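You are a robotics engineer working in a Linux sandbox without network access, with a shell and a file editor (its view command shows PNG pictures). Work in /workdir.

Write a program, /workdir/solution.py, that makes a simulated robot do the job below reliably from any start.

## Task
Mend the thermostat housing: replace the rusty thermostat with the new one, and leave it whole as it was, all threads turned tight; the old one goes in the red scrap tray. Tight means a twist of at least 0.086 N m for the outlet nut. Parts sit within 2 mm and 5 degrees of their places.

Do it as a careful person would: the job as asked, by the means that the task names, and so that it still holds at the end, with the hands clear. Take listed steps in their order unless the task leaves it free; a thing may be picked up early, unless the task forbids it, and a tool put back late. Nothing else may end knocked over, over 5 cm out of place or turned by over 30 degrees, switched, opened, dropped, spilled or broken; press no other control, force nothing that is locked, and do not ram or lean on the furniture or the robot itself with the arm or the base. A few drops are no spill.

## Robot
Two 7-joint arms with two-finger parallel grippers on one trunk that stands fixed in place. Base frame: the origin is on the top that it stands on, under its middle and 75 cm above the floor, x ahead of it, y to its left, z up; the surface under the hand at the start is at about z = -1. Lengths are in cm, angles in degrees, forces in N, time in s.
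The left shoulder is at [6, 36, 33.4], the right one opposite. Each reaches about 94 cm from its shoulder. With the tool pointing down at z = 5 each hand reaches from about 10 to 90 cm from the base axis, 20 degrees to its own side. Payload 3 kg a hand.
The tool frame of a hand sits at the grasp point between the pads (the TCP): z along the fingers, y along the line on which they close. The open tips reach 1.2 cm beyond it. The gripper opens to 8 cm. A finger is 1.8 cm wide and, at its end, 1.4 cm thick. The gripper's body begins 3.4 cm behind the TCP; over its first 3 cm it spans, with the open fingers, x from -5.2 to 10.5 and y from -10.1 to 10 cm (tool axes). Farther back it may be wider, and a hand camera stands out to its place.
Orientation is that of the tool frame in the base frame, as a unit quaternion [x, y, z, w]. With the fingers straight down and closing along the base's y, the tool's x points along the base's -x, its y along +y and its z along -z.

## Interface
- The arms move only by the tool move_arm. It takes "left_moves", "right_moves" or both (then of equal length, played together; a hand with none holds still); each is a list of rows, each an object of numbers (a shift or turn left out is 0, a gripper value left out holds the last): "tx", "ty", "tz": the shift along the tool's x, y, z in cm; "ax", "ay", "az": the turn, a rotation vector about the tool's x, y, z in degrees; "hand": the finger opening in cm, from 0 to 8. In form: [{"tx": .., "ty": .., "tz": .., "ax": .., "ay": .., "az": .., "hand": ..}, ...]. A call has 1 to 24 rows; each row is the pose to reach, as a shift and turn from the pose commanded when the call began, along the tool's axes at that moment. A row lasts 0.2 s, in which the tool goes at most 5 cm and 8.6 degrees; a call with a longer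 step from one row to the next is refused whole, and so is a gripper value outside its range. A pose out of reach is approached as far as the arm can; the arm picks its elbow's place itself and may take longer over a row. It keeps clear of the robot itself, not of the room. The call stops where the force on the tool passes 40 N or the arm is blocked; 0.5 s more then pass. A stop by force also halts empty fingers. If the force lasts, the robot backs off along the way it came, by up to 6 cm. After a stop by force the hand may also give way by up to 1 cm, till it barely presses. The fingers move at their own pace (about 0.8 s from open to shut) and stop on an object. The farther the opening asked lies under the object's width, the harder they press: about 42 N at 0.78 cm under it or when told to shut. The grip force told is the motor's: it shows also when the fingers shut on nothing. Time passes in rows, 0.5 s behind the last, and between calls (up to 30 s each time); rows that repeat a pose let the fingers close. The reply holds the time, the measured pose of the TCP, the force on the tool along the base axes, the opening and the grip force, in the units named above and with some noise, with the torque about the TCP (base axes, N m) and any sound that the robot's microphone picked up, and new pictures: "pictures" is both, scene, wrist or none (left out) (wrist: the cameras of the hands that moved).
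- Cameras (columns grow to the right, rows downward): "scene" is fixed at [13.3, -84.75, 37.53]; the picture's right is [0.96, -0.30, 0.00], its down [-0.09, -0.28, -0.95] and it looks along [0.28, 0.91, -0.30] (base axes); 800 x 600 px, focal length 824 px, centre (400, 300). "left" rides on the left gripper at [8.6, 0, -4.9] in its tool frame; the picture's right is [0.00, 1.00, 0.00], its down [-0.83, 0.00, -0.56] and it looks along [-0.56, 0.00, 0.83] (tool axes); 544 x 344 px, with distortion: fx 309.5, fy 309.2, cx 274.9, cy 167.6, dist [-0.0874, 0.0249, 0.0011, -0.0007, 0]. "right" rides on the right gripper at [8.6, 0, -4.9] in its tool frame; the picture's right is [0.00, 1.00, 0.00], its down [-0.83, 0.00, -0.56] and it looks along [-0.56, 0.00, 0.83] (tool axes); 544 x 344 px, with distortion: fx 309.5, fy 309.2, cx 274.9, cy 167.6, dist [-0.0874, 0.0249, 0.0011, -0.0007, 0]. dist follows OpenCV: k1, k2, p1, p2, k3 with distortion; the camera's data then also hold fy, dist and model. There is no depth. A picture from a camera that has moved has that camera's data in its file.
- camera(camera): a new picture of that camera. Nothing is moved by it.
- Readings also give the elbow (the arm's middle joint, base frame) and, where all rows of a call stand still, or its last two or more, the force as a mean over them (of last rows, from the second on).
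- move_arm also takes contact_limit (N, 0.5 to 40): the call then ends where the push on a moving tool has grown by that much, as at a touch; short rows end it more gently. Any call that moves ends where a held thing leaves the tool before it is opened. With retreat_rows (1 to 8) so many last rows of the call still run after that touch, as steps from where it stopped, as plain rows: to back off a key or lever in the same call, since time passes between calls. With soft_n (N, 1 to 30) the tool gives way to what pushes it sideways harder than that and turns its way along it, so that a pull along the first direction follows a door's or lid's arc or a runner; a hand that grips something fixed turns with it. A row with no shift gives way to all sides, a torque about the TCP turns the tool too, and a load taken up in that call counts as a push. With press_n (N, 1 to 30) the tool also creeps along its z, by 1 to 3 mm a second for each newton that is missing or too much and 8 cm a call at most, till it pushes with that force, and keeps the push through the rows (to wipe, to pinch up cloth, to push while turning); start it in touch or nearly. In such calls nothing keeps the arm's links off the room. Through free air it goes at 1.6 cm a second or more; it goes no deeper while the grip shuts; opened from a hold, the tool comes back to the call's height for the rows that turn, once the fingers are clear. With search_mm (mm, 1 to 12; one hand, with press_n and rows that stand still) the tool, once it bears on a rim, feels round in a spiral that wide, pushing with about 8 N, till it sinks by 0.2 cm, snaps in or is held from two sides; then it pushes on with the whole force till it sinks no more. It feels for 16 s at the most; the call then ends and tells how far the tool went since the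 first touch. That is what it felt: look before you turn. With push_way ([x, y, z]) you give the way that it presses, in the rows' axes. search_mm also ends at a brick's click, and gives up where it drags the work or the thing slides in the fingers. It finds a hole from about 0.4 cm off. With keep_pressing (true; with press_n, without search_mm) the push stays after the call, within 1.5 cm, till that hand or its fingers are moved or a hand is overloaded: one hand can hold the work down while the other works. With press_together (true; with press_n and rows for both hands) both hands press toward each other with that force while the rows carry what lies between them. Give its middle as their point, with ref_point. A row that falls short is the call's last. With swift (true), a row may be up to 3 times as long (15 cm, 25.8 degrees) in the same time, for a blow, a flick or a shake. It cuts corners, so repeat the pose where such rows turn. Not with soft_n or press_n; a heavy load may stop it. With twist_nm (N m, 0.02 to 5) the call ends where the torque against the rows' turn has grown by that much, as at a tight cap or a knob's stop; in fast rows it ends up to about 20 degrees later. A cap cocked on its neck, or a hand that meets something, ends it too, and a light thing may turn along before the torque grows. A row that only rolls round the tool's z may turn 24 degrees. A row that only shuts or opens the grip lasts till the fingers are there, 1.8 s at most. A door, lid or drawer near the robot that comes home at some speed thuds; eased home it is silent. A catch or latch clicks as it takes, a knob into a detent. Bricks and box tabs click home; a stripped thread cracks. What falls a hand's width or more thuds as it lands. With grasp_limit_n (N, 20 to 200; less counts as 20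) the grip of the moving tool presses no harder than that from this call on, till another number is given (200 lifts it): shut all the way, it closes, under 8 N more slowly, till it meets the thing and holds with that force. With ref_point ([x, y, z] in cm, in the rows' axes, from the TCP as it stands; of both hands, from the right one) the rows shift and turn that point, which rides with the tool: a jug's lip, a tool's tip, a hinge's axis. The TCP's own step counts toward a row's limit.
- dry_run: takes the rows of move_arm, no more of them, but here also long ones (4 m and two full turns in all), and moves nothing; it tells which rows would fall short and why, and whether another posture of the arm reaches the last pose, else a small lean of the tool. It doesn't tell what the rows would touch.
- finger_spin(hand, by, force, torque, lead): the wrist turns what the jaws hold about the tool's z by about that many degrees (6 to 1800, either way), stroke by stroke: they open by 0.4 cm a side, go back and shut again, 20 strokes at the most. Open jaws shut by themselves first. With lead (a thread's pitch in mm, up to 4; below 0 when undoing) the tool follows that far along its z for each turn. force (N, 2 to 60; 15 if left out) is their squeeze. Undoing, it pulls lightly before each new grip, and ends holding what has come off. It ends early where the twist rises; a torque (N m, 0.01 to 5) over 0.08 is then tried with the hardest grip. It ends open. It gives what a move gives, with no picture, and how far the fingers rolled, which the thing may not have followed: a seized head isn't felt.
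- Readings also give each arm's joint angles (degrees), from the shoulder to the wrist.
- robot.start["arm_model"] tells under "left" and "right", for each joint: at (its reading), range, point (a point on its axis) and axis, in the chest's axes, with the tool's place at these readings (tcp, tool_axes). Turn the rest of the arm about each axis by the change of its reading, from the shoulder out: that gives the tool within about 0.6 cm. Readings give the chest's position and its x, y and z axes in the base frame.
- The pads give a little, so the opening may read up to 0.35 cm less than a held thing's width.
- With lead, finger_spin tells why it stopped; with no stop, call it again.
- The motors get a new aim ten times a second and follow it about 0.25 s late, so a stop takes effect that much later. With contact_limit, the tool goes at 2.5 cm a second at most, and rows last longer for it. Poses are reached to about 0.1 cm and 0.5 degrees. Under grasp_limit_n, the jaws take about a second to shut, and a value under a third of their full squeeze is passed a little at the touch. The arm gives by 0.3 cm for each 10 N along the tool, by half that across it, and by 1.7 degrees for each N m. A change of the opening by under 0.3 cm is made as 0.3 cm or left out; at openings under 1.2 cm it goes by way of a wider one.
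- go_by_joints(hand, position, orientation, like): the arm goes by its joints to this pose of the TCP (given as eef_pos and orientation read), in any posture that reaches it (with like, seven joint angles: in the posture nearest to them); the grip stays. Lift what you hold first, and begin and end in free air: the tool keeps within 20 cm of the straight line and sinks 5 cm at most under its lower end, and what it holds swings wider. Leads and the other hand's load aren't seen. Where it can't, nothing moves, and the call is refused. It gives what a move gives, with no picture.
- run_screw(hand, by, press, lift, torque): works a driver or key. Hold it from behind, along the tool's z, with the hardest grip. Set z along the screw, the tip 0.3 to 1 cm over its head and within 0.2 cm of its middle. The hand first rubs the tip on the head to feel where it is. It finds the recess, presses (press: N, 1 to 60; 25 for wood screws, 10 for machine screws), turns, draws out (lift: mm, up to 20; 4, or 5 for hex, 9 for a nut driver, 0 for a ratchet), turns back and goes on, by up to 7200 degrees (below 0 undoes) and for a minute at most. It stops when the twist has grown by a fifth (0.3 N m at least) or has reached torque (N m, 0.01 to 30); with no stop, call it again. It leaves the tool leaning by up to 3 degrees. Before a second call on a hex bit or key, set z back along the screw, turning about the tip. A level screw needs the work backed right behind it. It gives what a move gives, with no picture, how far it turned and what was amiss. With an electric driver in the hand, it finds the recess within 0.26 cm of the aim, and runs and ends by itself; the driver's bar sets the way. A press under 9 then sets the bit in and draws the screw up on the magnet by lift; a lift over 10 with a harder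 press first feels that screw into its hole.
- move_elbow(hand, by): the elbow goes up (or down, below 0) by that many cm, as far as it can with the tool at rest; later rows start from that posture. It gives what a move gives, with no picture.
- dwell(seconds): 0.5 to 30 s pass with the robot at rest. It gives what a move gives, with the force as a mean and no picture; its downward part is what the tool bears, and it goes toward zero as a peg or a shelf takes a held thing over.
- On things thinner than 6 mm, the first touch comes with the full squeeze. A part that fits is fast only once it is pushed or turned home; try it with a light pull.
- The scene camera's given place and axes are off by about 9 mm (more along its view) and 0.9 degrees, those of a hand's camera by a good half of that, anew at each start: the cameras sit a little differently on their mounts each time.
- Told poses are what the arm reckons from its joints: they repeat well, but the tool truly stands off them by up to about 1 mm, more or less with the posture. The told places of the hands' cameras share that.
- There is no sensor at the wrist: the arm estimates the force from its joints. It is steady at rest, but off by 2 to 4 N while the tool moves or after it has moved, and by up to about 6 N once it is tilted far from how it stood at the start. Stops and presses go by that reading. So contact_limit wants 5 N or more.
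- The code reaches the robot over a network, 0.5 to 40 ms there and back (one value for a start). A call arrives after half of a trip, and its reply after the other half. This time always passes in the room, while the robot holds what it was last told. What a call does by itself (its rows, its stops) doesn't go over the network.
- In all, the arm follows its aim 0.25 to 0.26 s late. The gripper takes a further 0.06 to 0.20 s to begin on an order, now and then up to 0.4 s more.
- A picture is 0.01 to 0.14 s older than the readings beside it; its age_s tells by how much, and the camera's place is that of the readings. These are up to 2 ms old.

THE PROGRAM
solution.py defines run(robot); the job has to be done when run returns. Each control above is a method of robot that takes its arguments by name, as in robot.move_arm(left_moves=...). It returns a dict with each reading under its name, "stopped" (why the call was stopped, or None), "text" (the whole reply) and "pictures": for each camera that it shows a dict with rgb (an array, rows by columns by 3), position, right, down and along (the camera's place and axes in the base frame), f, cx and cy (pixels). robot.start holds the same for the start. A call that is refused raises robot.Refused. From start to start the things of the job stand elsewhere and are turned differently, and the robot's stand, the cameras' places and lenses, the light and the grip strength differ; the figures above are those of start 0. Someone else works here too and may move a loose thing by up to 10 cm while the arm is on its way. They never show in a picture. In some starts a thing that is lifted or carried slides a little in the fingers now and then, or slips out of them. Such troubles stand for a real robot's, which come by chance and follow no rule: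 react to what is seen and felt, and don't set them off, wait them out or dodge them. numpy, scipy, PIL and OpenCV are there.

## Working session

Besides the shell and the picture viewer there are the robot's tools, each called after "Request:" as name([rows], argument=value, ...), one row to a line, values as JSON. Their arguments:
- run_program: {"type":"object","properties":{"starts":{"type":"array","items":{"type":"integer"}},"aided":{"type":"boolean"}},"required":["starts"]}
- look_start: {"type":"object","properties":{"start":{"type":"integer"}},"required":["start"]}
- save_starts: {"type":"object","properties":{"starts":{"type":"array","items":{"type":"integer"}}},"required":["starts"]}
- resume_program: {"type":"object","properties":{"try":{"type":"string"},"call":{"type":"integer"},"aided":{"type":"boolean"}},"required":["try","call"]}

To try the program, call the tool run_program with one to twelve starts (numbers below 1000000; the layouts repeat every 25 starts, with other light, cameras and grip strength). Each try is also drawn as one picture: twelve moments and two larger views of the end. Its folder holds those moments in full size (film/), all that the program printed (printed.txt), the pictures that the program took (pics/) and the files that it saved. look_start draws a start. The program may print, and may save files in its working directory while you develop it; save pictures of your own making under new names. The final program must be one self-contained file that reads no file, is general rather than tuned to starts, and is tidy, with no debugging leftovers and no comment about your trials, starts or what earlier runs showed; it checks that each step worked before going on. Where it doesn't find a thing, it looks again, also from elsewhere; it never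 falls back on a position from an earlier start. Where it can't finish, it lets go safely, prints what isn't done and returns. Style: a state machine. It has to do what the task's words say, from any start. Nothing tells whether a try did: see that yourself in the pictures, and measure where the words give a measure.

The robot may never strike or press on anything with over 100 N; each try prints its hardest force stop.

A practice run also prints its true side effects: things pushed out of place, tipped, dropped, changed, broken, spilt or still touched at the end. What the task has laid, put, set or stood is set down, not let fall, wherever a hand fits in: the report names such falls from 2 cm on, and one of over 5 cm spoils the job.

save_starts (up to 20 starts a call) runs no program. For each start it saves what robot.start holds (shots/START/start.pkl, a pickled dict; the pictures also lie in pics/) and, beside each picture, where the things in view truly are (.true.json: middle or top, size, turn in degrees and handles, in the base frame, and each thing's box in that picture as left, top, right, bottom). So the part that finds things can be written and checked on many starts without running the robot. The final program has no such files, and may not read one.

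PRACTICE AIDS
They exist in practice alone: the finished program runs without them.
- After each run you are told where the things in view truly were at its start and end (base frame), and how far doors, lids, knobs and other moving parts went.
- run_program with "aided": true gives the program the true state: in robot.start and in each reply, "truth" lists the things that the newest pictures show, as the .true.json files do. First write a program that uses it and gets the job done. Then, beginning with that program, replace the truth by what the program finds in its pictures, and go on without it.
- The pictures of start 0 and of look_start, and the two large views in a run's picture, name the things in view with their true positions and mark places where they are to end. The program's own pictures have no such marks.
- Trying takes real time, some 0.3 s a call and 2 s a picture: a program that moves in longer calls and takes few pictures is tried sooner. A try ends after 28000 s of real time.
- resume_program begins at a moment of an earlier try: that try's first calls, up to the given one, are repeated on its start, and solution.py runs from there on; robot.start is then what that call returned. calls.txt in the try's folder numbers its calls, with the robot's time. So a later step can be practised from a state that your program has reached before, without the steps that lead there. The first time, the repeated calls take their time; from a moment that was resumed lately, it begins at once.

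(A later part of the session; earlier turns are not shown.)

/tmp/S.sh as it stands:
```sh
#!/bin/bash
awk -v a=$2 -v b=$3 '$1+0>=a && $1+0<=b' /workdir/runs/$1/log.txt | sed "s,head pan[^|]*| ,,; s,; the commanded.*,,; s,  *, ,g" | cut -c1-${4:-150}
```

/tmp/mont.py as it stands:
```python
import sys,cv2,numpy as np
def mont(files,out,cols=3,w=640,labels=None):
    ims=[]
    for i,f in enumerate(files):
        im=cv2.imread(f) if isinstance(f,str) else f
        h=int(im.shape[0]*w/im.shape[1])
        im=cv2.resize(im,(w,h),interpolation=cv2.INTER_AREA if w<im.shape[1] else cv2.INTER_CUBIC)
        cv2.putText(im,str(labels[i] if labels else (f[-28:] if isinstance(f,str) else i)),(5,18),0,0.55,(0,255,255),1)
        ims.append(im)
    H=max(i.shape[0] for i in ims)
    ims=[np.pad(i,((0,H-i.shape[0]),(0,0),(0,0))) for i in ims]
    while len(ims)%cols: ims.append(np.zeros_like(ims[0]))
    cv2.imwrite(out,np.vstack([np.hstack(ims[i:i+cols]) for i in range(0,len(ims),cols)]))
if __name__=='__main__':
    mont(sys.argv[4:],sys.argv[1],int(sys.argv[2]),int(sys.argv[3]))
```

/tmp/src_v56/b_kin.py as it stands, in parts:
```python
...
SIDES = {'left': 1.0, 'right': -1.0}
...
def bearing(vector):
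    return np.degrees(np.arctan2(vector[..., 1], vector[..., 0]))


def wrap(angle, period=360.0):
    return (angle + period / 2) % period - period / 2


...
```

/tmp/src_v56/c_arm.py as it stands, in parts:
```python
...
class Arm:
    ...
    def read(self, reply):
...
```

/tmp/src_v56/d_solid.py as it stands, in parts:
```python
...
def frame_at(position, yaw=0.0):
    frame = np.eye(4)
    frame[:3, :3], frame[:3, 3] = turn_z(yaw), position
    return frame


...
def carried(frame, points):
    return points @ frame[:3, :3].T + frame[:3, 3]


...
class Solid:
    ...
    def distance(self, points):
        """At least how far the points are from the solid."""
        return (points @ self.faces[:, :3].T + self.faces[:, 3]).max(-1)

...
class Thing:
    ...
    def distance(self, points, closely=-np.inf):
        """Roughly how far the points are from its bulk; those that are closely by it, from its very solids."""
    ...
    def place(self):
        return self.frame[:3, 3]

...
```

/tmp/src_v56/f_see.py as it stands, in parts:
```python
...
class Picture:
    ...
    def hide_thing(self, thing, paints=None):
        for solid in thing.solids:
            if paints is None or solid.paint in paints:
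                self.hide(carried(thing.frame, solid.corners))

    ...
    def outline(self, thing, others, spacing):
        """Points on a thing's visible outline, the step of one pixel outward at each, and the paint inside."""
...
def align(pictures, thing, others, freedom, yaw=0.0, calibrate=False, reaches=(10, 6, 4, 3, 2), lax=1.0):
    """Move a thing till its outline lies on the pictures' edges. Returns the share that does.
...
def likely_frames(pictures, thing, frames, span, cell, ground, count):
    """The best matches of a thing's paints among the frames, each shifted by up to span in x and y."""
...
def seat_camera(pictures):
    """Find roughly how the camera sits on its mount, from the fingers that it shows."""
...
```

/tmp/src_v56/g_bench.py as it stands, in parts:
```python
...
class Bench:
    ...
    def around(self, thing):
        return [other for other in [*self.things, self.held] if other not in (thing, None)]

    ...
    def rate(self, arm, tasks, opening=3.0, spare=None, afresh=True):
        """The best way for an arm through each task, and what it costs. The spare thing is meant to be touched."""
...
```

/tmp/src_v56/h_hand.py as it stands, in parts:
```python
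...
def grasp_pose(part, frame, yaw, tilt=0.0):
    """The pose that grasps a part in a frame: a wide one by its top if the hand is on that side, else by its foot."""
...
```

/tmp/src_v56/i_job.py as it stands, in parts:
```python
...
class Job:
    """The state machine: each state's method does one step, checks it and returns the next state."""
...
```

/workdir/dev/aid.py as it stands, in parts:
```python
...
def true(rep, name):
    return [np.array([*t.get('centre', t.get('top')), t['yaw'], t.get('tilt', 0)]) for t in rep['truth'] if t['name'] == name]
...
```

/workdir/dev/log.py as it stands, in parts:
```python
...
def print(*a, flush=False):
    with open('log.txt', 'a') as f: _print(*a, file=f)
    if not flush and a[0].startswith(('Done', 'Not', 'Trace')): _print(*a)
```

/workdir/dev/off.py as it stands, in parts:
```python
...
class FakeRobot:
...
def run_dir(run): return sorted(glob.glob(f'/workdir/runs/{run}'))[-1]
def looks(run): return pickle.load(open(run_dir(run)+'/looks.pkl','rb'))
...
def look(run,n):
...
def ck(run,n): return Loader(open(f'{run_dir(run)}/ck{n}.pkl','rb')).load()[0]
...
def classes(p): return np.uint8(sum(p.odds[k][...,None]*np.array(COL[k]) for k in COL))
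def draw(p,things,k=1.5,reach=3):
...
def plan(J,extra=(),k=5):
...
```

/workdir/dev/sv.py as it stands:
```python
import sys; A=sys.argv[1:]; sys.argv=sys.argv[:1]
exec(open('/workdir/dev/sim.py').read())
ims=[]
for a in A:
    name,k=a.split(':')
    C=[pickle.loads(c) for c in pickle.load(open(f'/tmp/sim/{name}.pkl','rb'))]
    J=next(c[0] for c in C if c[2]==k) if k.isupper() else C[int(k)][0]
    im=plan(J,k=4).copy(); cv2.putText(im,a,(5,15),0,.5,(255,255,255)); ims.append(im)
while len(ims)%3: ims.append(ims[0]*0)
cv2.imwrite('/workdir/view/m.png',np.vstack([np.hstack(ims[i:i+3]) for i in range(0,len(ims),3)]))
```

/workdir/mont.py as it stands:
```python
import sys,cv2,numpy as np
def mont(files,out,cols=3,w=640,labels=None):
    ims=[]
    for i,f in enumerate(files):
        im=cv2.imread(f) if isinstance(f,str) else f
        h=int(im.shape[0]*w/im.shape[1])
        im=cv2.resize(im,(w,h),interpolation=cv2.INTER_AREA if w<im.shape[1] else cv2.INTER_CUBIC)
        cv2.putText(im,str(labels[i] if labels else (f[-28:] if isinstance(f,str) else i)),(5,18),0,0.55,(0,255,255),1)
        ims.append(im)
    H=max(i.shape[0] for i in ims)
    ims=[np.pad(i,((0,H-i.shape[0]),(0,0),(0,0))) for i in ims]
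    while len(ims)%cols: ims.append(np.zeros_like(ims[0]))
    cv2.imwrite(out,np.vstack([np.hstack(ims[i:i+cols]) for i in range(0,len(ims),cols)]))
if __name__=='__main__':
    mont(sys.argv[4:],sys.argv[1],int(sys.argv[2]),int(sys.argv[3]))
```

```bash
cd /workdir && export OMP_NUM_THREADS=1 OPENBLAS_NUM_THREADS=1 && grep -H "spot new" runs/*start*{21,46,71,96}/log.txt 2>/dev/null | cut -c1-140 | sort -u -k1,1; /tmp/S.sh 056_start821 616 660 170; cat > /tmp/a.py <<'EOF'
exec(open('/workdir/dev/off.py').read())
J=ck('056_start821',618); b=J.bench; part=J.new
print([(t.name,t.place.round(1),round(t.yaw)) for t in b.things])
grips = list(product(range(0,360,10), (0,-15,15,-28,30,42,52,60,70)))
tasks=np.array([[grasp_pose(part, part.frame,*g)] for g in grips])
for arm in b.arms:
    c,w=b.rate(arm,tasks,3.6,part)
    print(arm.side,[(c[k].round(),tasks[k,0,3:]) for k in np.argsort(c)[:5]])
    T=b.things
    b.things=[]
    c,w=b.rate(arm,tasks,3.6,part); print('  without things',[(c[k].round(),tasks[k,0,3:]) for k in np.argsort(c)[:5]])
    b.things=T
cv2.imwrite('/workdir/view/p.png',plan(J))
EOF
python /tmp/a.py
```

```text
runs/039_start421/log.txt:  14     16   spot new thermostat 0.45 [  3.18 -15.78  -0.82] 0.95 0.0 
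runs/052_start621/log.txt:  14     16   spot new thermostat 0.49 [  3.57 -16.19  -0.18] 0.73 0.0 
runs/056_start821/log.txt:  14     16   spot new thermostat 0.43 [36.3   9.94 -0.51] 0.4 0.0 err [33.2  26.24 -0.43] 0.4 tilt 0
 617 1007 sees scrap tray True 0.84 [20.11 18.92 -0. ] 89.75 err [ 0.31 0.02 -0. ] 89.7 tilt 0
 618 1007 plan_view 27 0.9172266
 618 1007 fit_new ========= cpu 57
 618 1007 TROUBLE in approach no hand gets there l1 r1 r106 r120 l111
 618 1007 TROUBLE in approach no hand gets there l2 r1 l1 r1 l2 r1 r106 r120 l111
 618 1007 TROUBLE in approach no hand gets there l1 r1 r106 r120 l111
 618 1007 recover ========= cpu 64
 620 1017 make_way ========= cpu 64
 620 1017 take_up left
 632 1043 approach left [ 22.28 -8.19 10.8 -80.2 0. ] cost l2 r2 l1 r13 r12 r13 l1 r2 l1 q [ 61. 12. 8. 143. -5. 26. -7.]
 633 1043 sees housing True 0.94 [22.32 -8.26 -0. ] -19.66 err [ 0.08 -0.06 0.1 ] 0.3 tilt 0
 635 1044 sees housing True 0.92 [22.34 -8.24 -0. ] -19.71 err [ 0.1 -0.03 0.1 ] 0.3 tilt 0
 639 1047 settle [-0.02 -0.03 -0.05] [0.1 0.21] F [ 0.8 0.6 -1.2]
 641 1052 settle [0.02 0.05 0.01] [0.1 0.21] F [ 2.1 1. -0.4]
 643 1053 grasp housing 6.97 29.9 [-0.06 0. 5.5 ] F [ 1.7 1.2 -0.4]
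 645 1054 check_hold housing 0.87 gap 6.97 fit [-0.06 -0.05 5.47] [ 0.2 -0.2 -0. ] hold [-0.06 0. 5.5 ] err [ 0.1 -0.02 0.05] 0.3 tilt 0
 648 1057 approach left [ 21.99 -7.97 7.05 -80.09 0.29] cost l1 q [ 64. 17. 5. 143. -6. 20. -6.]
 649 1057 check_hold housing 0.88 gap 6.97 fit [-0.05 -0.05 5.46] [ 0.2 -0.1 -0.1] hold [-0.06 0. 5.5 ] err [ 0.06 -0.02 0.02] 0.7 tilt 0
 651 1058 check_hold housing 0.86 gap 6.97 fit [-0.06 -0.04 5.48] [ 0.2 -0.1 -0.1] hold [-0.06 0. 5.5 ] err [ 0.06 -0.06 0.1 ] 0.7 tilt 0
 652 1060 go [0.01 0.02 0.11] F [-0.1 1.3 -5.5] 6.97
 656 1063 sees housing True 0.91 [22. -7.96 -0. ] -20.28 err [ 0.06 -0.05 0.1 ] 0.7 tilt 0
 656 1063 fit_new ========= cpu 67
 656 1063 TROUBLE in approach no hand gets there l1 r1 l118 l111 r120
 656 1063 TROUBLE in approach no hand gets there l2 r2 l1 r1 l2 r2 l118 l111 r120
 656 1063 TROUBLE in approach no hand gets there l1 r1 l118 l111 r120
 656 1063 recover ========= cpu 73
 658 1072 make_way ========= cpu 73
[('housing', array([22.3, -8.2, -0. ]), -20), ('scrap tray', array([20.1, 18.9, -0. ]), 90), ('leaflet', array([33.7,  5.2, -0. ]), 4), ('new thermostat', array([36.3,  9.9, -0. ]), 0), ('nut', array([ 35.6, -21.2,  -0. ]), 20), ('nut', array([ 30.9, -24.1,  -0. ]), -30), ('nut', array([ 26. , -22.1,  -0. ]), 120), ('outlet', array([ 44.9, -33.1,  -0. ]), 129)]
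left [(np.float64(104.0), array([110.4,  52. ])), (np.float64(111.0), array([300.4, -15. ])), (np.float64(112.0), array([110.4,  60. ])), (np.float64(115.0), array([250.4, -28. ])), (np.float64(117.0), array([290.4, -28. ]))]
  without things [(np.float64(1.0), array([300.4,  15. ])), (np.float64(1.0), array([290.4,  15. ])), (np.float64(1.0), array([310.4,  15. ])), (np.float64(2.0), array([280.4,  15. ])), (np.float64(2.0), array([320.4,  15. ]))]
right [(np.float64(105.0), array([ 90.4, -28. ])), (np.float64(106.0), array([ 30.4, -28. ])), (np.float64(112.0), array([250.4,  52. ])), (np.float64(113.0), array([250.4,  60. ])), (np.float64(117.0), array([250.4,  70. ]))]
  without things [(np.float64(1.0), array([60.4,  0. ])), (np.float64(1.0), array([50.4,  0. ])), (np.float64(1.0), array([70.4,  0. ])), (np.float64(1.0), array([40.4,  0. ])), (np.float64(1.0), array([80.4,  0. ]))]
```

View /workdir/runs/056_start821/film.png

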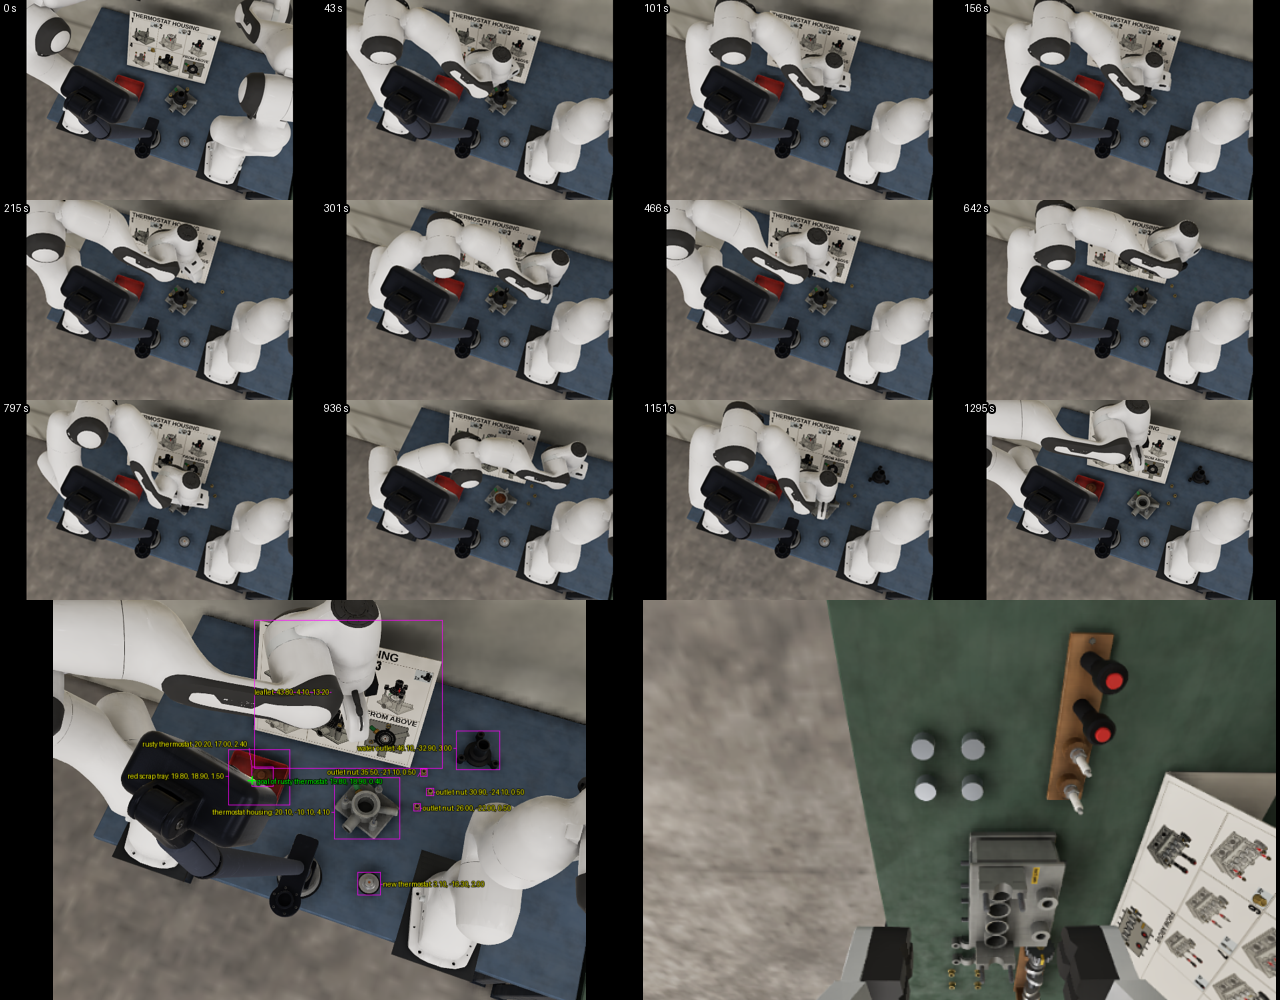

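```bash
cd /workdir && export OMP_NUM_THREADS=1 OPENBLAS_NUM_THREADS=1 && cat /tmp/sv.py; cat > /tmp/a.py <<'EOF'
exec(open('/workdir/dev/off.py').read())
run='056_start821'
L=looks(run); R=[look(run,l['n']) for l in L[:6]]; P=[r[0] for r in R]
J=ck(run,14); b=J.bench
for p in P: p.arm.mount=[a.mount for a in b.arms if a.side==p.arm.side][0]
t=J.new; others=b.around(t)
frames=[frame_at((18,0,-0.5),0)]
ims=[draw(p,b.things,1.0) for p in P]
for score,t.frame in likely_frames(P,t,frames,(40,60),0.25*t.radius**.5,'table',16):
    p0=t.place.copy()
    share=align(P,t,others,(2,2,.3,0,0,10),reaches=(10,6,4,3))
    print(round(score,2),round(share,2),p0,t.place,[len(p.outline(t,[*others,p.fingers],3.0)[0]) for p in P])
cv2.imwrite('/workdir/view/p.png',np.vstack([np.hstack(ims[:3]),np.hstack(ims[3:])]))
EOF
python /tmp/a.py
```

```text
exec(open('/workdir/dev/off.py').read())
def allspots(pictures, thing, frames, span, others, count, rise):
    cell, results = 0.25 * thing.radius ** 0.5, []
    for score, thing.frame in likely_frames(pictures, thing, frames, span, cell, 'table', count):
        s1 = align(pictures, thing, others, (2, 2, rise, 0, 0, 10), reaches=(10, 6, 4, 3))
        f=thing.frame
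        s2 = align(pictures, thing, others, (0,)*6, reaches=(5,), lax=2.5)
        results.append((score, s1, s2, f))
    return results
for run in sys.argv[1:]:
    L=looks(run); pics=[look(run,l['n'])[0] for l in L[:6]]
    for side in SIDES:
        ps=[p for p in pics if p.arm.side==side]
        for p in ps: p.arm=ps[0].arm
        ps[0].arm.mount=np.zeros(6); seat_camera(ps)
    J=Job(FakeRobot()); found=[]; out=run[4:]
    for t in J.bench.things:
        R=allspots(pics,t,[frame_at((18,0,-0.5),y) for y in range(0,t.period,10)],(40,60),found,16,0.3)
        best=max(R,key=lambda r:r[0]*r[2]); t.frame=best[3]; found.append(t)
        F=[r for r in R if np.linalg.norm(r[3][:3,3]-t.place)>4 or (t.period>1 and abs(wrap(bearing(r[3][:,0])-t.yaw,t.period))>20)]
        out+=f' | {t.name[:4]} sc {best[0]:.2f} {best[0]*best[1]:.2f}/{max([r[0]*r[1] for r in F]+[0]):.2f} {best[0]*best[2]:.2f}/{max([r[0]*r[2] for r in F]+[0]):.2f}'
    print(out,flush=True)
0.64 0.65 [  1.98 -16.02  -0.5 ] [  3.01 -16.02  -0.03] [7, 13, 22, 36, 26, 25]
0.59 0.58 [34.84 22.18 -0.5 ] [35.48 22.37 -0.52] [7, 11, 7, 4, 1, 0]
0.58 0.35 [ 37.31 -15.61  -0.5 ] [ 37.76 -15.74  -0.59] [7, 7, 0, 31, 39, 46]
0.56 0.59 [  3.21 -15.61  -0.5 ] [  2.88 -15.91  -0.27] [8, 14, 23, 36, 26, 24]
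0.55 0.62 [35.25 23.42 -0.5 ] [35.54 22.5  -0.48] [7, 15, 6, 4, 1, 0]
0.55 0.33 [ 37.72 -16.84  -0.5 ] [ 37.78 -15.74  -0.56] [7, 5, 0, 31, 40, 45]
0.54 0.66 [  2.39 -17.25  -0.5 ] [  3.08 -16.14   0.07] [7, 11, 21, 34, 27, 26]
0.53 0.61 [36.07 -6.16 -0.5 ] [37.16 -5.81 -0.52] [3, 4, 9, 4, 4, 8]
0.53 0.16 [11.84 51.35 -0.5 ] [12.9  51.49 -0.52] [0, 0, 29, 22, 8, 0]
0.53 0.21 [-7.47 20.95 -0.5 ] [-7.75 21.58 -0.48] [0, 25, 24, 0, 13, 25]
0.53 0.52 [35.25 10.27 -0.5 ] [36.17 10.19 -0.58] [2, 5, 8, 3, 4, 7]
0.53 0.0 [ 55.79 -59.56  -0.5 ] [ 55.79 -59.56  -0.5 ] [0, 0, 0, 0, 0, 0]
0.53 0.44 [36.07 -2.88 -0.5 ] [36.96 -2.91 -0.53] [2, 5, 11, 4, 5, 9]
0.53 0.5 [36.07 -4.52 -0.5 ] [37.04 -4.38 -0.55] [2, 4, 10, 5, 6, 9]
0.53 0.19 [ 36.49 -11.5   -0.5 ] [ 37.55 -12.25  -0.52] [1, 3, 0, 14, 24, 34]
0.53 0.46 [35.66  2.88 -0.5 ] [36.6   2.96 -0.5 ] [3, 6, 10, 4, 5, 10]
```

View /workdir/view/p.png

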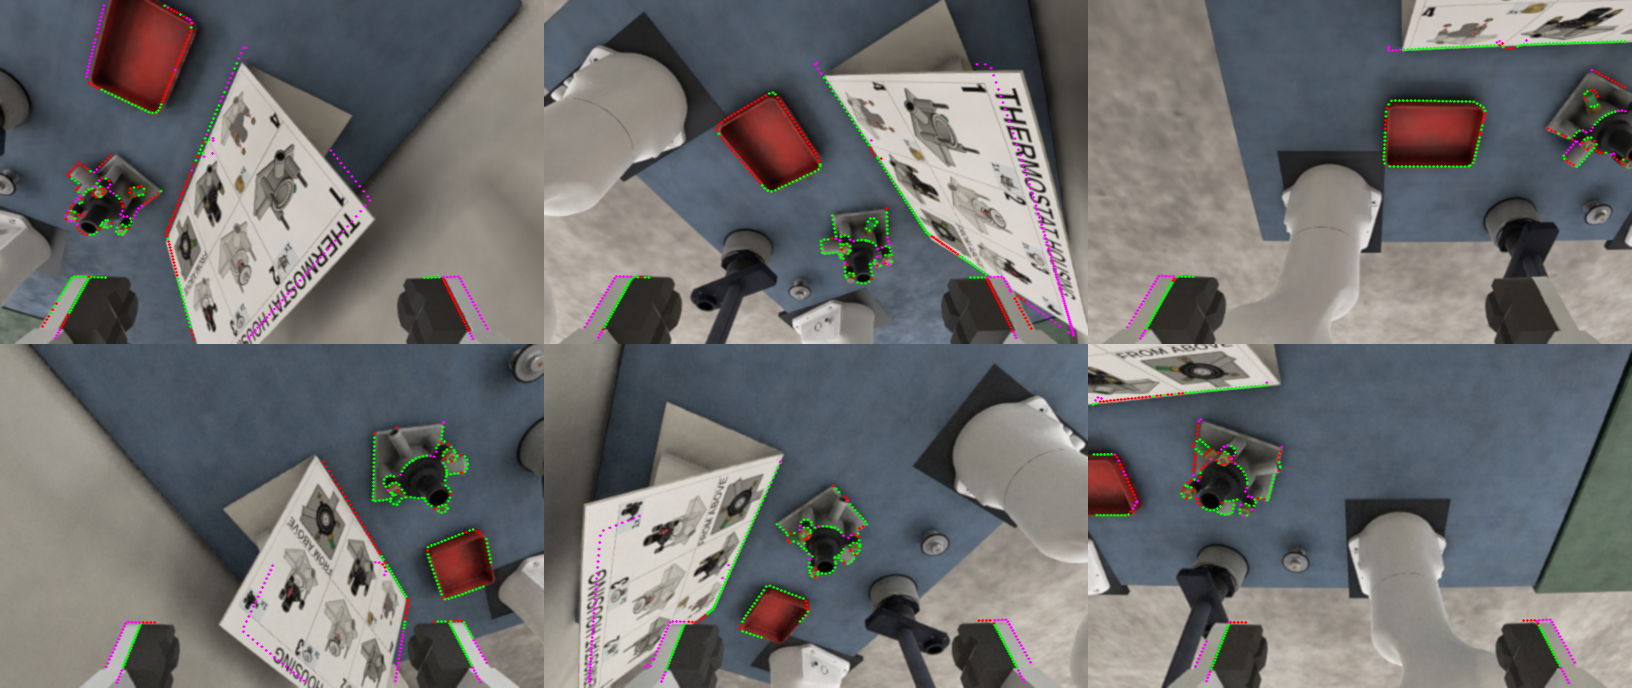

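```bash
cd /workdir && export OMP_NUM_THREADS=1 OPENBLAS_NUM_THREADS=1 && cat > /tmp/sv.py <<'EOF'
exec(open('/workdir/dev/off.py').read())
cv2.setNumThreads(1)
def allspots(pictures, thing, frames, span, others, count, rise):
    cell, results = 0.25 * thing.radius ** 0.5, []
    for score, thing.frame in likely_frames(pictures, thing, frames, span, cell, 'table', count):
        if results and score < .7*results[0][0]: continue
        s1 = align(pictures, thing, others, (2, 2, rise, 0, 0, 10), reaches=(10, 6, 4, 3))
        n=sum(len(p.outline(thing,[*others,p.fingers],3.0)[0]) for p in pictures)
        if not any(o.distance(thing.place[None]+(0,0,1))[0] < 0.5 for o in others): results.append((score, s1, n, thing.frame))
    return results
for run in sys.argv[1:]:
    run=run.split('/')[-1]
    try: L=looks(run); pics=[look(run,l['n'])[0] for l in L[:6]]
    except Exception as e: continue
    for side in SIDES:
        ps=[p for p in pics if p.arm.side==side]
        for p in ps: p.arm=ps[0].arm
        ps[0].arm.mount=np.zeros(6); seat_camera(ps)
    J=Job(FakeRobot()); found=[]; out=run[4:]
    for t in J.bench.things:
        R=allspots(pics,t,[frame_at((18,0,-0.5),y) for y in range(0,t.period,10)],(40,60),found,16,0.3)
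        best=max(R,key=lambda r:r[0]*r[1]); t.frame=best[3]; found.append(t)
        for p in pics: p.hide_thing(t)
        F=[r for r in R if np.linalg.norm(r[3][:3,3]-t.place)>4 or (t.period>1 and abs(wrap(bearing(r[3][:,0])-t.yaw,t.period))>20)]
        f=max(F+[(0,0,0,np.eye(4))],key=lambda r:r[0]*r[1])
        out+=f' | {t.name[:4]} {best[0]*best[1]:.2f}/{f[0]*f[1]:.2f}'
    print(out,f'sc {best[0]:.2f} n {best[2]}',t.place[:2].round(),f'rival {f[0]:.2f} n {f[2]}',f[3][:2,3].round(),flush=True)
EOF
(python /tmp/sv.py runs/056_* runs/055_* > /tmp/o1 & python /tmp/sv.py runs/052_* runs/042_* > /tmp/o2; wait); cat /tmp/o1 /tmp/o2
```

```text
start800 | hous 0.28/0.03 | scra 0.45/0.20 | leaf 0.34/0.19 | new  0.50/0.16 sc 0.71 n 168 [ 23. -27.] rival 0.53 n 28 [46. 46.]
start801 | hous 0.37/0.00 | scra 0.54/0.31 | leaf 0.45/0.24 | new  0.57/0.11 sc 0.74 n 197 [ 33. -26.] rival 0.52 n 51 [-9.  9.]
start803 | hous 0.29/0.06 | scra 0.37/0.21 | leaf 0.32/0.10 | new  0.41/0.08 sc 0.69 n 187 [16. -4.] rival 0.52 n 82 [-4. 13.]
start806 | hous 0.32/0.00 | scra 0.58/0.26 | leaf 0.42/0.17 | new  0.47/0.22 sc 0.72 n 205 [ 27. -11.] rival 0.56 n 15 [43. 48.]
start808 | hous 0.45/0.00 | scra 0.62/0.30 | leaf 0.35/0.10 | new  0.60/0.19 sc 0.76 n 89 [ 12. -22.] rival 0.53 n 34 [56.  2.]
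start809 | hous 0.38/0.00 | scra 0.53/0.20 | leaf 0.36/0.10 | new  0.50/0.14 sc 0.71 n 79 [  9. -22.] rival 0.57 n 20 [43. 44.]
start811 | hous 0.30/0.00 | scra 0.42/0.18 | leaf 0.26/0.10 | new  0.38/0.21 sc 0.66 n 188 [  7. -11.] rival 0.53 n 46 [-5. 24.]
start814 | hous 0.43/0.06 | scra 0.61/0.29 | leaf 0.39/0.19 | new  0.55/0.00 sc 0.77 n 202 [ 32. -11.] rival 0.00 n 0 [0. 0.]
start816 | hous 0.26/0.06 | scra 0.42/0.18 | leaf 0.24/0.09 | new  0.30/0.12 sc 0.65 n 131 [ 19. -29.] rival 0.53 n 84 [ -7. -14.]
start819 | hous 0.40/0.00 | scra 0.66/0.32 | leaf 0.46/0.10 | new  0.55/0.13 sc 0.74 n 198 [21. -5.] rival 0.52 n 61 [ 2. 50.]
start821 | hous 0.36/0.05 | scra 0.53/0.27 | leaf 0.30/0.17 | new  0.42/0.11 sc 0.64 n 129 [  3. -16.] rival 0.53 n 87 [-8. 22.]
start822 | hous 0.24/0.04 | scra 0.47/0.18 | leaf 0.24/0.07 | new  0.49/0.17 sc 0.68 n 135 [ 22. -39.] rival 0.53 n 44 [ -4. -24.]
start700 | hous 0.22/0.03 | scra 0.42/0.22 | leaf 0.24/0.16 | new  0.28/0.20 sc 0.62 n 169 [ 23. -27.] rival 0.55 n 12 [43. 42.]
start702 | hous 0.35/0.00 | scra 0.62/0.26 | leaf 0.33/0.14 | new  0.57/0.16 sc 0.70 n 143 [ 23. -30.] rival 0.53 n 20 [43. 44.]
start704 | hous 0.47/0.00 | scra 0.66/0.22 | leaf 0.49/0.27 | new  0.44/0.13 sc 0.70 n 130 [ 27. -37.] rival 0.52 n 66 [  3. -50.]
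start705 | hous 0.35/0.05 | scra 0.57/0.29 | leaf 0.43/0.20 | new  0.38/0.15 sc 0.68 n 183 [ 10. -10.] rival 0.53 n 45 [-3. 24.]
start708 | hous 0.28/0.00 | scra 0.52/0.18 | leaf 0.40/0.22 | new  0.55/0.19 sc 0.71 n 87 [ 12. -23.] rival 0.53 n 17 [44. 48.]
start710 | hous 0.40/0.00 | scra 0.52/0.28 | leaf 0.45/0.08 | new  0.46/0.17 sc 0.72 n 180 [15. -2.] rival 0.52 n 25 [-4. 50.]
start711 | hous 0.34/0.00 | scra 0.52/0.28 | leaf 0.32/0.13 | new  0.45/0.12 sc 0.66 n 194 [  7. -11.] rival 0.52 n 55 [-6.  9.]
start713 | hous 0.37/0.00 | scra 0.43/0.25 | leaf 0.22/0.21 | new  0.40/0.12 sc 0.70 n 109 [ 1. 17.] rival 0.54 n 77 [-9. 22.]
start715 | hous 0.38/0.00 | scra 0.49/0.22 | leaf 0.32/0.11 | new  0.43/0.12 sc 0.61 n 74 [ 25. -46.] rival 0.52 n 48 [-8. -5.]
start718 | hous 0.29/0.05 | scra 0.47/0.22 | leaf 0.40/0.19 | new  0.44/0.19 sc 0.73 n 170 [20.  6.] rival 0.52 n 33 [-10.   8.]
start720 | hous 0.37/0.00 | scra 0.48/0.22 | leaf 0.34/0.16 | new  0.56/0.15 sc 0.72 n 173 [ 22. -21.] rival 0.54 n 17 [53. 50.]
start722 | hous 0.38/0.00 | scra 0.65/0.27 | leaf 0.49/0.24 | new  0.54/0.11 sc 0.68 n 138 [ 22. -39.] rival 0.52 n 59 [-12.  12.]
start601 | hous 0.35/0.00 | scra 0.54/0.30 | leaf 0.36/0.17 | new  0.50/0.12 sc 0.74 n 191 [ 33. -26.] rival 0.52 n 44 [-9.  9.]
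start603 | hous 0.34/0.00 | scra 0.62/0.29 | leaf 0.38/0.09 | new  0.50/0.10 sc 0.71 n 184 [16. -3.] rival 0.52 n 70 [-3. 10.]
start604 | hous 0.32/0.03 | scra 0.58/0.23 | leaf 0.39/0.27 | new  0.52/0.12 sc 0.69 n 108 [ 28. -37.] rival 0.52 n 53 [-8. 10.]
start609 | hous 0.35/0.00 | scra 0.55/0.24 | leaf 0.27/0.11 | new  0.47/0.16 sc 0.70 n 71 [ 10. -23.] rival 0.52 n 16 [-12. -52.]
start612 | hous 0.34/0.00 | scra 0.56/0.30 | leaf 0.35/0.22 | new  0.38/0.16 sc 0.67 n 186 [12. -7.] rival 0.52 n 28 [-2. 49.]
start614 | hous 0.39/0.06 | scra 0.51/0.26 | leaf 0.29/0.10 | new  0.58/0.00 sc 0.76 n 194 [ 33. -11.] rival 0.00 n 0 [0. 0.]
start616 | hous 0.39/0.06 | scra 0.57/0.24 | leaf 0.35/0.22 | new  0.41/0.12 sc 0.70 n 123 [ 19. -29.] rival 0.52 n 40 [-5. 24.]
start619 | hous 0.34/0.00 | scra 0.47/0.26 | leaf 0.36/0.11 | new  0.48/0.12 sc 0.70 n 184 [21. -5.] rival 0.52 n 68 [ 3. 50.]
start621 | hous 0.34/0.00 | scra 0.44/0.23 | leaf 0.32/0.17 | new  0.49/0.17 sc 0.68 n 139 [  4. -16.] rival 0.52 n 30 [56. 10.]
start622 | hous 0.42/0.00 | scra 0.58/0.27 | leaf 0.49/0.32 | new  0.53/0.13 sc 0.69 n 126 [ 22. -39.] rival 0.52 n 41 [-9.  4.]
start623 | hous 0.38/0.00 | scra 0.49/0.26 | leaf 0.38/0.13 | new  0.52/0.13 sc 0.73 n 71 [-1. 20.] rival 0.53 n 41 [39. 50.]
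start407 | hous 0.03/0.01 | scra 0.00/0.00 | leaf 0.07/0.06 | new  0.07/0.07 sc 0.36 n 143 [ 25. -21.] rival 0.34 n 98 [ 23. -33.]
start409 | hous 0.40/0.00 | scra 0.61/0.25 | leaf 0.39/0.23 | new  0.47/0.16 sc 0.73 n 74 [ 10. -23.] rival 0.54 n 20 [-13. -56.]
start410 | hous 0.35/0.00 | scra 0.50/0.32 | leaf 0.45/0.11 | new  0.59/0.18 sc 0.75 n 178 [15. -2.] rival 0.53 n 37 [-5. 24.]
start411 | hous 0.36/0.00 | scra 0.42/0.22 | leaf 0.29/0.10 | new  0.51/0.15 sc 0.72 n 185 [  7. -11.] rival 0.53 n 23 [50. 48.]
start414 | hous 0.38/0.00 | scra 0.45/0.23 | leaf 0.40/0.17 | new  0.55/0.09 sc 0.74 n 181 [ 32. -11.] rival 0.53 n 92 [ -6. -18.]
start415 | hous 0.24/0.00 | scra 0.47/0.19 | leaf 0.15/0.07 | new  0.47/0.13 sc 0.66 n 84 [ 25. -47.] rival 0.53 n 47 [-3. 23.]
start416 | hous 0.31/0.06 | scra 0.44/0.20 | leaf 0.33/0.21 | new  0.36/0.12 sc 0.69 n 125 [ 19. -29.] rival 0.51 n 20 [ -9. -52.]
start417 | hous 0.29/0.00 | scra 0.50/0.20 | leaf 0.27/0.15 | new  0.36/0.12 sc 0.65 n 117 [ 12. -21.] rival 0.53 n 70 [ 3. 49.]
start418 | hous 0.41/0.00 | scra 0.50/0.27 | leaf 0.36/0.19 | new  0.48/0.08 sc 0.75 n 187 [20.  6.] rival 0.53 n 82 [-13.  21.]
start420 | hous 0.34/0.00 | scra 0.54/0.21 | leaf 0.36/0.21 | new  0.52/0.12 sc 0.72 n 175 [ 22. -21.] rival 0.53 n 22 [53. 49.]
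start422 | hous 0.31/0.00 | scra 0.57/0.24 | leaf 0.40/0.22 | new  0.40/0.16 sc 0.63 n 133 [ 22. -39.] rival 0.52 n 51 [  2. -50.]
start424 | hous 0.35/0.00 | scra 0.56/0.25 | leaf 0.36/0.13 | new  0.48/0.13 sc 0.73 n 107 [ 13. -23.] rival 0.55 n 29 [54. 49.]
```

```bash
cd /workdir && grep -H "spot leaflet" runs/05[56]_*/log.txt runs/038_*/log.txt | sed 's,runs/,,; s,/log.txt.*leaflet,,' | cut -c1-120; python - <<'EOF'
import glob, json
S=set()
for f in glob.glob('/workdir/shots/*/pics/*.true.json'):
    d=json.load(open(f))
    for t in (d if isinstance(d,list) else d.get('things',[])):
        if t['name']=='leaflet': S.add((f.split('/')[3],tuple(t['size'])))
print(sorted(S))
EOF
```

```text
055_start700 0.24 [ 40.42 -10.89  -0.17] 23.28 0.0 err [-0.62  2.52  0.68] 0.3 tilt 0
055_start702 0.33 [ 38.39 -28.68   1.1 ] 9.6 0.0 err [ 0.21 -0.97  1.65] -0.4 tilt 0
055_start704 0.49 [34.61 -6.92  0.13] 24.25 0.0 err [ 0.01 -0.25  0.38] 0.3 tilt 0
055_start705 0.43 [35.19 -1.98 -0.55] -17.11 0.0 err [-0.09 -0.71 -0.5 ] -0.1 tilt 0
055_start708 0.4 [35.26 -1.14 -1.5 ] 5.05 0.0 
055_start710 0.45 [40.01 11.6  -0.74] 6.74 0.0 err [0.1  0.23 0.11] -0.3 tilt 0
055_start711 0.32 [35.3  -4.59 -0.37] 0.02 0.0 err [-0.15 -0.48 -0.32] 0.0 tilt 0
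055_start713 0.22 [ 37.36 -12.68  -1.01] 0.81 0.0 
055_start713 0.26 [-9.69  2.43 -0.52] 178.04 0.0 
055_start715 0.32 [ 34.7  -21.19  -0.57] -4.55 0.0 err [ 0.32  0.35 -0.42] 0.4 tilt 0
055_start718 0.39 [35.37  2.    0.3 ] 11.92 0.0 
055_start720 0.34 [36.5  -8.64  0.1 ] 3.58 0.0 err [ 0.13 -0.53  0.45] -0.4 tilt 0
055_start722 0.49 [33.09 -0.81  1.37] 8.8 0.0 
056_start800 0.34 [ 41.36 -13.54  -0.78] 22.74 0.0 err [ 0.36 -0.21 -0.23] -0.3 tilt 0
056_start801 0.45 [ 40.58 -11.13  -1.13] 15.49 0.0 err [-0.12  0.14 -0.28] 0.5 tilt 0
056_start803 0.33 [41.26 15.96 -0.51] 6.76 0.0 err [-0.16  0.19 -0.46] 0.8 tilt 0
056_start806 0.42 [ 35.38 -17.69  -0.99] 3.06 0.0 err [ 0.21 -0.18 -0.54] 0.1 tilt 0
056_start808 0.35 [35.   -0.84 -0.91] 5.3 0.0 
056_start809 0.36 [ 38.71 -13.5   -0.71] -1.54 0.0 err [-0.14 -0.16 -0.36] -0.5 tilt 0
056_start811 0.26 [35.15 -4.51 -0.06] 0.07 0.0 err [-0.3  -0.4   0.09] 0.1 tilt 0
056_start814 0.39 [42.93  8.32 -0.86] -0.5 0.0 err [ 0.08 -0.06 -0.21] 0.5 tilt 0
056_start816 0.24 [ 37.76 -20.12  -0.34] -1.58 0.0 err [0.1  0.02 0.41] -0.6 tilt 0
056_start819 0.46 [39.22 -4.69 -0.77] -9.8 0.0 err [ 0.03 -0.63 -0.62] 0.2 tilt 0
056_start821 0.3 [33.67  5.21  1.  ] 3.52 0.0 err [-0.5   1.7   1.05] -0.5 tilt 0
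056_start822 0.23 [32.71 -0.04 -0.05] 8.61 0.0 
038_start205 0.51 [35.54 -0.94 -0.65] -17.26 0.0 err [0.26 0.39 0.1 ] -0.3 tilt 0
038_start209 0.3 [ 38.48 -13.45  -0.01] -0.86 0.0 err [-0.38  0.    0.34] 0.1 tilt 0
038_start210 0.39 [39.59 11.4   0.32] 6.26 0.0 err [-0.32 -0.04  1.07] -0.7 tilt 0
038_start211 0.39 [35.29 -4.41 -1.22] -0.21 0.0 err [-0.16 -0.35 -0.27] -0.2 tilt 0
038_start215 0.37 [ 34.52 -21.26  -0.94] -4.74 0.0 err [ 0.13  0.24 -0.69] 0.3 tilt 0
038_start300 0.41 [ 41.31 -13.5   -0.03] 22.41 0.0 err [ 0.34 -0.22  0.22] -0.6 tilt 0
038_start301 0.27 [ 41.05 -12.29   0.71] 15.63 0.0 err [ 0.35 -0.99  0.96] 0.6 tilt 0
038_start302 0.3 [ 38.06 -27.81  -1.5 ] 9.77 0.0 err [-0.13 -0.07 -1.45] -0.2 tilt 0
038_start303 0.46 [41.57 16.12 -1.2 ] 6.38 0.0 err [ 0.16  0.29 -0.25] 0.4 tilt 0
038_start306 0.39 [ 35.33 -17.56  -0.79] 2.82 0.0 err [ 0.17 -0.09 -0.44] -0.2 tilt 0
038_start308 0.23 [35.09 -0.98 -1.3 ] 5.32 0.0 
038_start319 0.36 [39.39 -3.24 -0.9 ] -10.52 0.0 err [0.18 0.7  0.05] -0.5 tilt 0
[('0', (42.0, 19.3, 26.5)), ('1', (42.0, 19.3, 26.5)), ('10', (42.0, 19.3, 26.5)), ('1007', (42.0, 19.3, 26.5)), ('11', (42.0, 19.3, 26.5)), ('14', (42.0, 19.3, 26.5)), ('15', (42.0, 19.3, 26.5)), ('16', (42.0, 19.3, 26.5)), ('17', (42.0, 19.3, 26.5)), ('18', (42.0, 19.3, 26.5)), ('19', (42.0, 19.3, 26.5)), ('2', (42.0, 19.3, 26.5)), ('20', (42.0, 19.3, 26.5)), ('21', (42.0, 19.3, 26.5)), ('22', (42.0, 19.3, 26.5)), ('24', (42.0, 19.3, 26.5)), ('25', (42.0, 19.3, 26.5)), ('26', (42.0, 19.3, 26.5)), ('3', (42.0, 19.3, 26.5)), ('31', (42.0, 19.3, 26.5)), ('37', (42.0, 19.3, 26.5)), ('38', (42.0, 19.3, 26.5)), ('4', (42.0, 19.3, 26.5)), ('5', (42.0, 19.3, 26.5)), ('6', (42.0, 19.3, 26.5)), ('62', (42.0, 19.3, 26.5)), ('7', (42.0, 19.3, 26.5)), ('8', (42.0, 19.3, 26.5)),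 ('9', (42.0, 19.3, 26.5))]
```

```bash
cd /workdir && export OMP_NUM_THREADS=1 OPENBLAS_NUM_THREADS=1 && cat > /tmp/sv2.py <<'EOF'
exec(open('/workdir/dev/off.py').read())
cv2.setNumThreads(1)
for run in sys.argv[1:]:
    run=run.split('/')[-1]
    L=looks(run); pics=[look(run,l['n'])[0] for l in L[:6]]
    tr=[t for l in L for t in l['truth'] if t['name']=='leaflet']
    for side in SIDES:
        ps=[p for p in pics if p.arm.side==side]
        for p in ps: p.arm=ps[0].arm
        ps[0].arm.mount=np.zeros(6); seat_camera(ps)
    J=ck(run,min(int(f.split('ck')[-1][:-4]) for f in glob.glob(run_dir(run)+'/ck*.pkl') if 'ck0' not in f)); found=[J.housing,J.tray]; out=run[4:]; t=J.leaflet
    for p,o in product(pics,found): p.hide_thing(o)
    C=likely_frames(pics,t,[frame_at((18,0,-0.5),y) for y in range(-90,90,10)],(40,60),.25*t.radius**.5,'table',16)
    for reaches,lax in (((10,6,4,3),1),((28,16,9,5,3),1),((28,16,9,5,3),2.5)):
        R=[]
        for score,t.frame in C:
            if score<.7*C[0][0]: continue
            R.append((score*align(pics,t,found,(2,2,.3,0,0,10),reaches=reaches,lax=lax),score,t.frame))
        best=max(R,key=lambda r:r[0]); t.frame=best[2]
        f=max([r for r in R if np.linalg.norm(r[2][:3,3]-t.place)>4]+[(0,0,t.frame)],key=lambda r:r[0])
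        err=(carried(t.frame,np.array([9.65,0,13.25]))-tr[0]['centre'])[:2].round(1) if tr else t.place[:2].round(1)
        out+=f' | {best[0]:.2f}/{f[0]:.2f} {(f[2][:2,3]-t.place[:2]).round()} e{err}'
    print(out,flush=True)
EOF
(python /tmp/sv2.py runs/056_* > /tmp/o1 & python /tmp/sv2.py runs/055_* runs/042_start415 > /tmp/o2; wait); cat /tmp/o1 /tmp/o2
```

```text
start800 | 0.34/0.19 [-5. 11.] e[ 0.4 -0.2] | 0.33/0.20 [-4. 10.] e[ 0.4 -0.2] | 0.51/0.34 [-4. 10.] e[ 0.4 -0.2]
start801 | 0.45/0.24 [-4. 13.] e[-0.1  0.1] | 0.45/0.25 [ 1. -5.] e[-0.1  0.1] | 0.53/0.26 [ 1. -5.] e[-0.1  0.1]
start803 | 0.32/0.10 [ 18. -19.] e[-0.2  0.2] | 0.33/0.11 [ 20. -18.] e[-0.2  0.2] | 0.49/0.14 [ 20. -18.] e[-0.2  0.2]
start806 | 0.42/0.17 [-1. 17.] e[ 0.2 -0.2] | 0.42/0.21 [-1. 13.] e[ 0.2 -0.2] | 0.49/0.24 [-1. 13.] e[ 0.2 -0.2]
start808 | 0.35/0.15 [19. 23.] e[-0.1 -0.2] | 0.38/0.15 [19. 22.] e[-0.2  0.6] | 0.50/0.17 [19. 22.] e[-0.2  0.6]
start809 | 0.36/0.10 [18. 21.] e[-0.1 -0.2] | 0.36/0.17 [21. 21.] e[-0.1 -0.2] | 0.47/0.18 [21. 21.] e[-0.1 -0.2]
start811 | 0.26/0.10 [22. 21.] e[-0.3 -0.4] | 0.26/0.09 [22. 22.] e[-0.3 -0.4] | 0.43/0.18 [22. 22.] e[-0.3 -0.4]
start814 | 0.39/0.19 [ -0. -15.] e[ 0.1 -0.1] | 0.38/0.19 [ -0. -15.] e[ 0.1 -0. ] | 0.52/0.20 [ -0. -15.] e[ 0.1 -0. ]
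start816 | 0.24/0.09 [12. 34.] e[0.1 0. ] | 0.24/0.13 [22. 21.] e[0.2 0. ] | 0.45/0.20 [ 0. 21.] e[0.2 0. ]
start819 | 0.46/0.15 [ -4. -22.] e[ 0.  -0.6] | 0.46/0.15 [ -3. -20.] e[ 0.  -0.6] | 0.55/0.16 [ -3. -20.] e[ 0.  -0.6]
start821 | 0.30/0.16 [  1. -14.] e[-0.5  1.6] | 0.32/0.15 [20. 21.] e[-0.5  0.8] | 0.43/0.19 [20. 21.] e[-0.5  0.8]
start822 | 0.24/0.08 [19. 22.] e[-0.6  2.5] | 0.27/0.12 [  2. -12.] e[ 0.3 -1. ] | 0.54/0.24 [  2. -12.] e[ 0.3 -1. ]
start700 | 0.24/0.16 [-7. 17.] e[-0.6  2.5] | 0.33/0.16 [-8. 20.] e[ 0.7 -0.5] | 0.46/0.21 [ 3. -7.] e[ 0.7 -0.5]
start702 | 0.33/0.14 [-3. 17.] e[ 0.2 -1. ] | 0.33/0.13 [-3. 16.] e[ 0.2 -1. ] | 0.47/0.20 [-3. 16.] e[ 0.2 -1. ]
start704 | 0.49/0.27 [-6. 13.] e[ 0.  -0.3] | 0.49/0.36 [-3.  6.] e[ 0.  -0.2] | 0.58/0.40 [-3.  6.] e[ 0.  -0.2]
start705 | 0.43/0.20 [ -3. -10.] e[-0.1 -0.7] | 0.43/0.21 [ 4. 13.] e[-0.1 -0.7] | 0.55/0.26 [ 4. 13.] e[-0.1 -0.7]
start708 | 0.40/0.22 [-1. 12.] e[ 0.2 -0.4] | 0.39/0.19 [0. 6.] e[ 0.2 -0.4] | 0.47/0.32 [0. 6.] e[ 0.2 -0.4]
start710 | 0.45/0.08 [ 12. -31.] e[0.1 0.2] | 0.45/0.10 [-1.  5.] e[0.1 0.2] | 0.53/0.16 [-1.  5.] e[0.1 0.2]
start711 | 0.32/0.31 [-20.  58.] e[-0.2 -0.5] | 0.32/0.31 [ 20. -58.] e[-29.   66.8] | 0.47/0.34 [-20.  58.] e[-0.2 -0.5]
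start713 | 0.22/0.21 [-0.  7.] e[ 66.3 -15.7] | 0.22/0.21 [-0. 13.] e[ 66.3 -15.8] | 0.25/0.23 [-0. 30.] e[ 66.3 -15.8]
start715 | 0.32/0.11 [ 2. 20.] e[0.3 0.3] | 0.32/0.07 [ 5. 20.] e[0.3 0.3] | 0.40/0.11 [ 5. 20.] e[0.3 0.3]
start718 | 0.40/0.19 [  3. -16.] e[-0.2  1.4] | 0.38/0.23 [  2. -11.] e[-0.   0.7] | 0.49/0.29 [  2. -11.] e[-0.   0.7]
start720 | 0.34/0.16 [-1. 15.] e[ 0.1 -0.5] | 0.34/0.20 [ 0. -6.] e[ 0.1 -0.5] | 0.45/0.27 [-1. 12.] e[ 0.1 -0.5]
start722 | 0.49/0.24 [-2. 13.] e[-0.3  1.9] | 0.47/0.37 [-1.  5.] e[ 0.2 -1.4] | 0.52/0.40 [-1.  5.] e[ 0.2 -1.4]
start415 | 0.15/0.07 [-2. -7.] e[ 35.1 -20.5] | 0.24/0.10 [ 2. 19.] e[ 34.7 -21.9] | 0.36/0.16 [ 2. 19.] e[ 34.7 -21.9]
```

```bash
cd /workdir && export OMP_NUM_THREADS=1 OPENBLAS_NUM_THREADS=1 && cat > /tmp/a.py <<'EOF'
exec(open('/workdir/dev/off.py').read())
rows=[]
for run in ('055_start713','055_start711'):
    L=looks(run); R=[look(run,l['n']) for l in L[:6]]; P=[r[0] for r in R]
    J=ck(run,min(int(f.split('ck')[-1][:-4]) for f in glob.glob(run_dir(run)+'/ck*.pkl') if 'ck0' not in f)); b=J.bench
    print({(tuple(t['centre']),t['yaw']) for l in L for t in l['truth'] if t['name']=='leaflet'})
    for p in P: p.arm.mount=[a.mount for a in b.arms if a.side==p.arm.side][0]
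    if '713' in run: J.leaflet.frame=frame_at((37.36,-12.68,-1),0.8)
    ims=[draw(p,b.things,0.8) for p in P]
    rows+=[np.hstack(ims[:3]),np.hstack(ims[3:])]
    if '713' in run:
        ims=[cv2.resize(classes(p),ims[0].shape[1::-1]) for p in P]; rows+=[np.hstack(ims[:3])]
cv2.imwrite('/workdir/view/p.png',np.vstack(rows))
EOF
python /tmp/a.py
```

```text
{((-19.3, 3.2, 12.5), 90.0)}
{((45.1, -4.1, 13.2), -90.0)}
```

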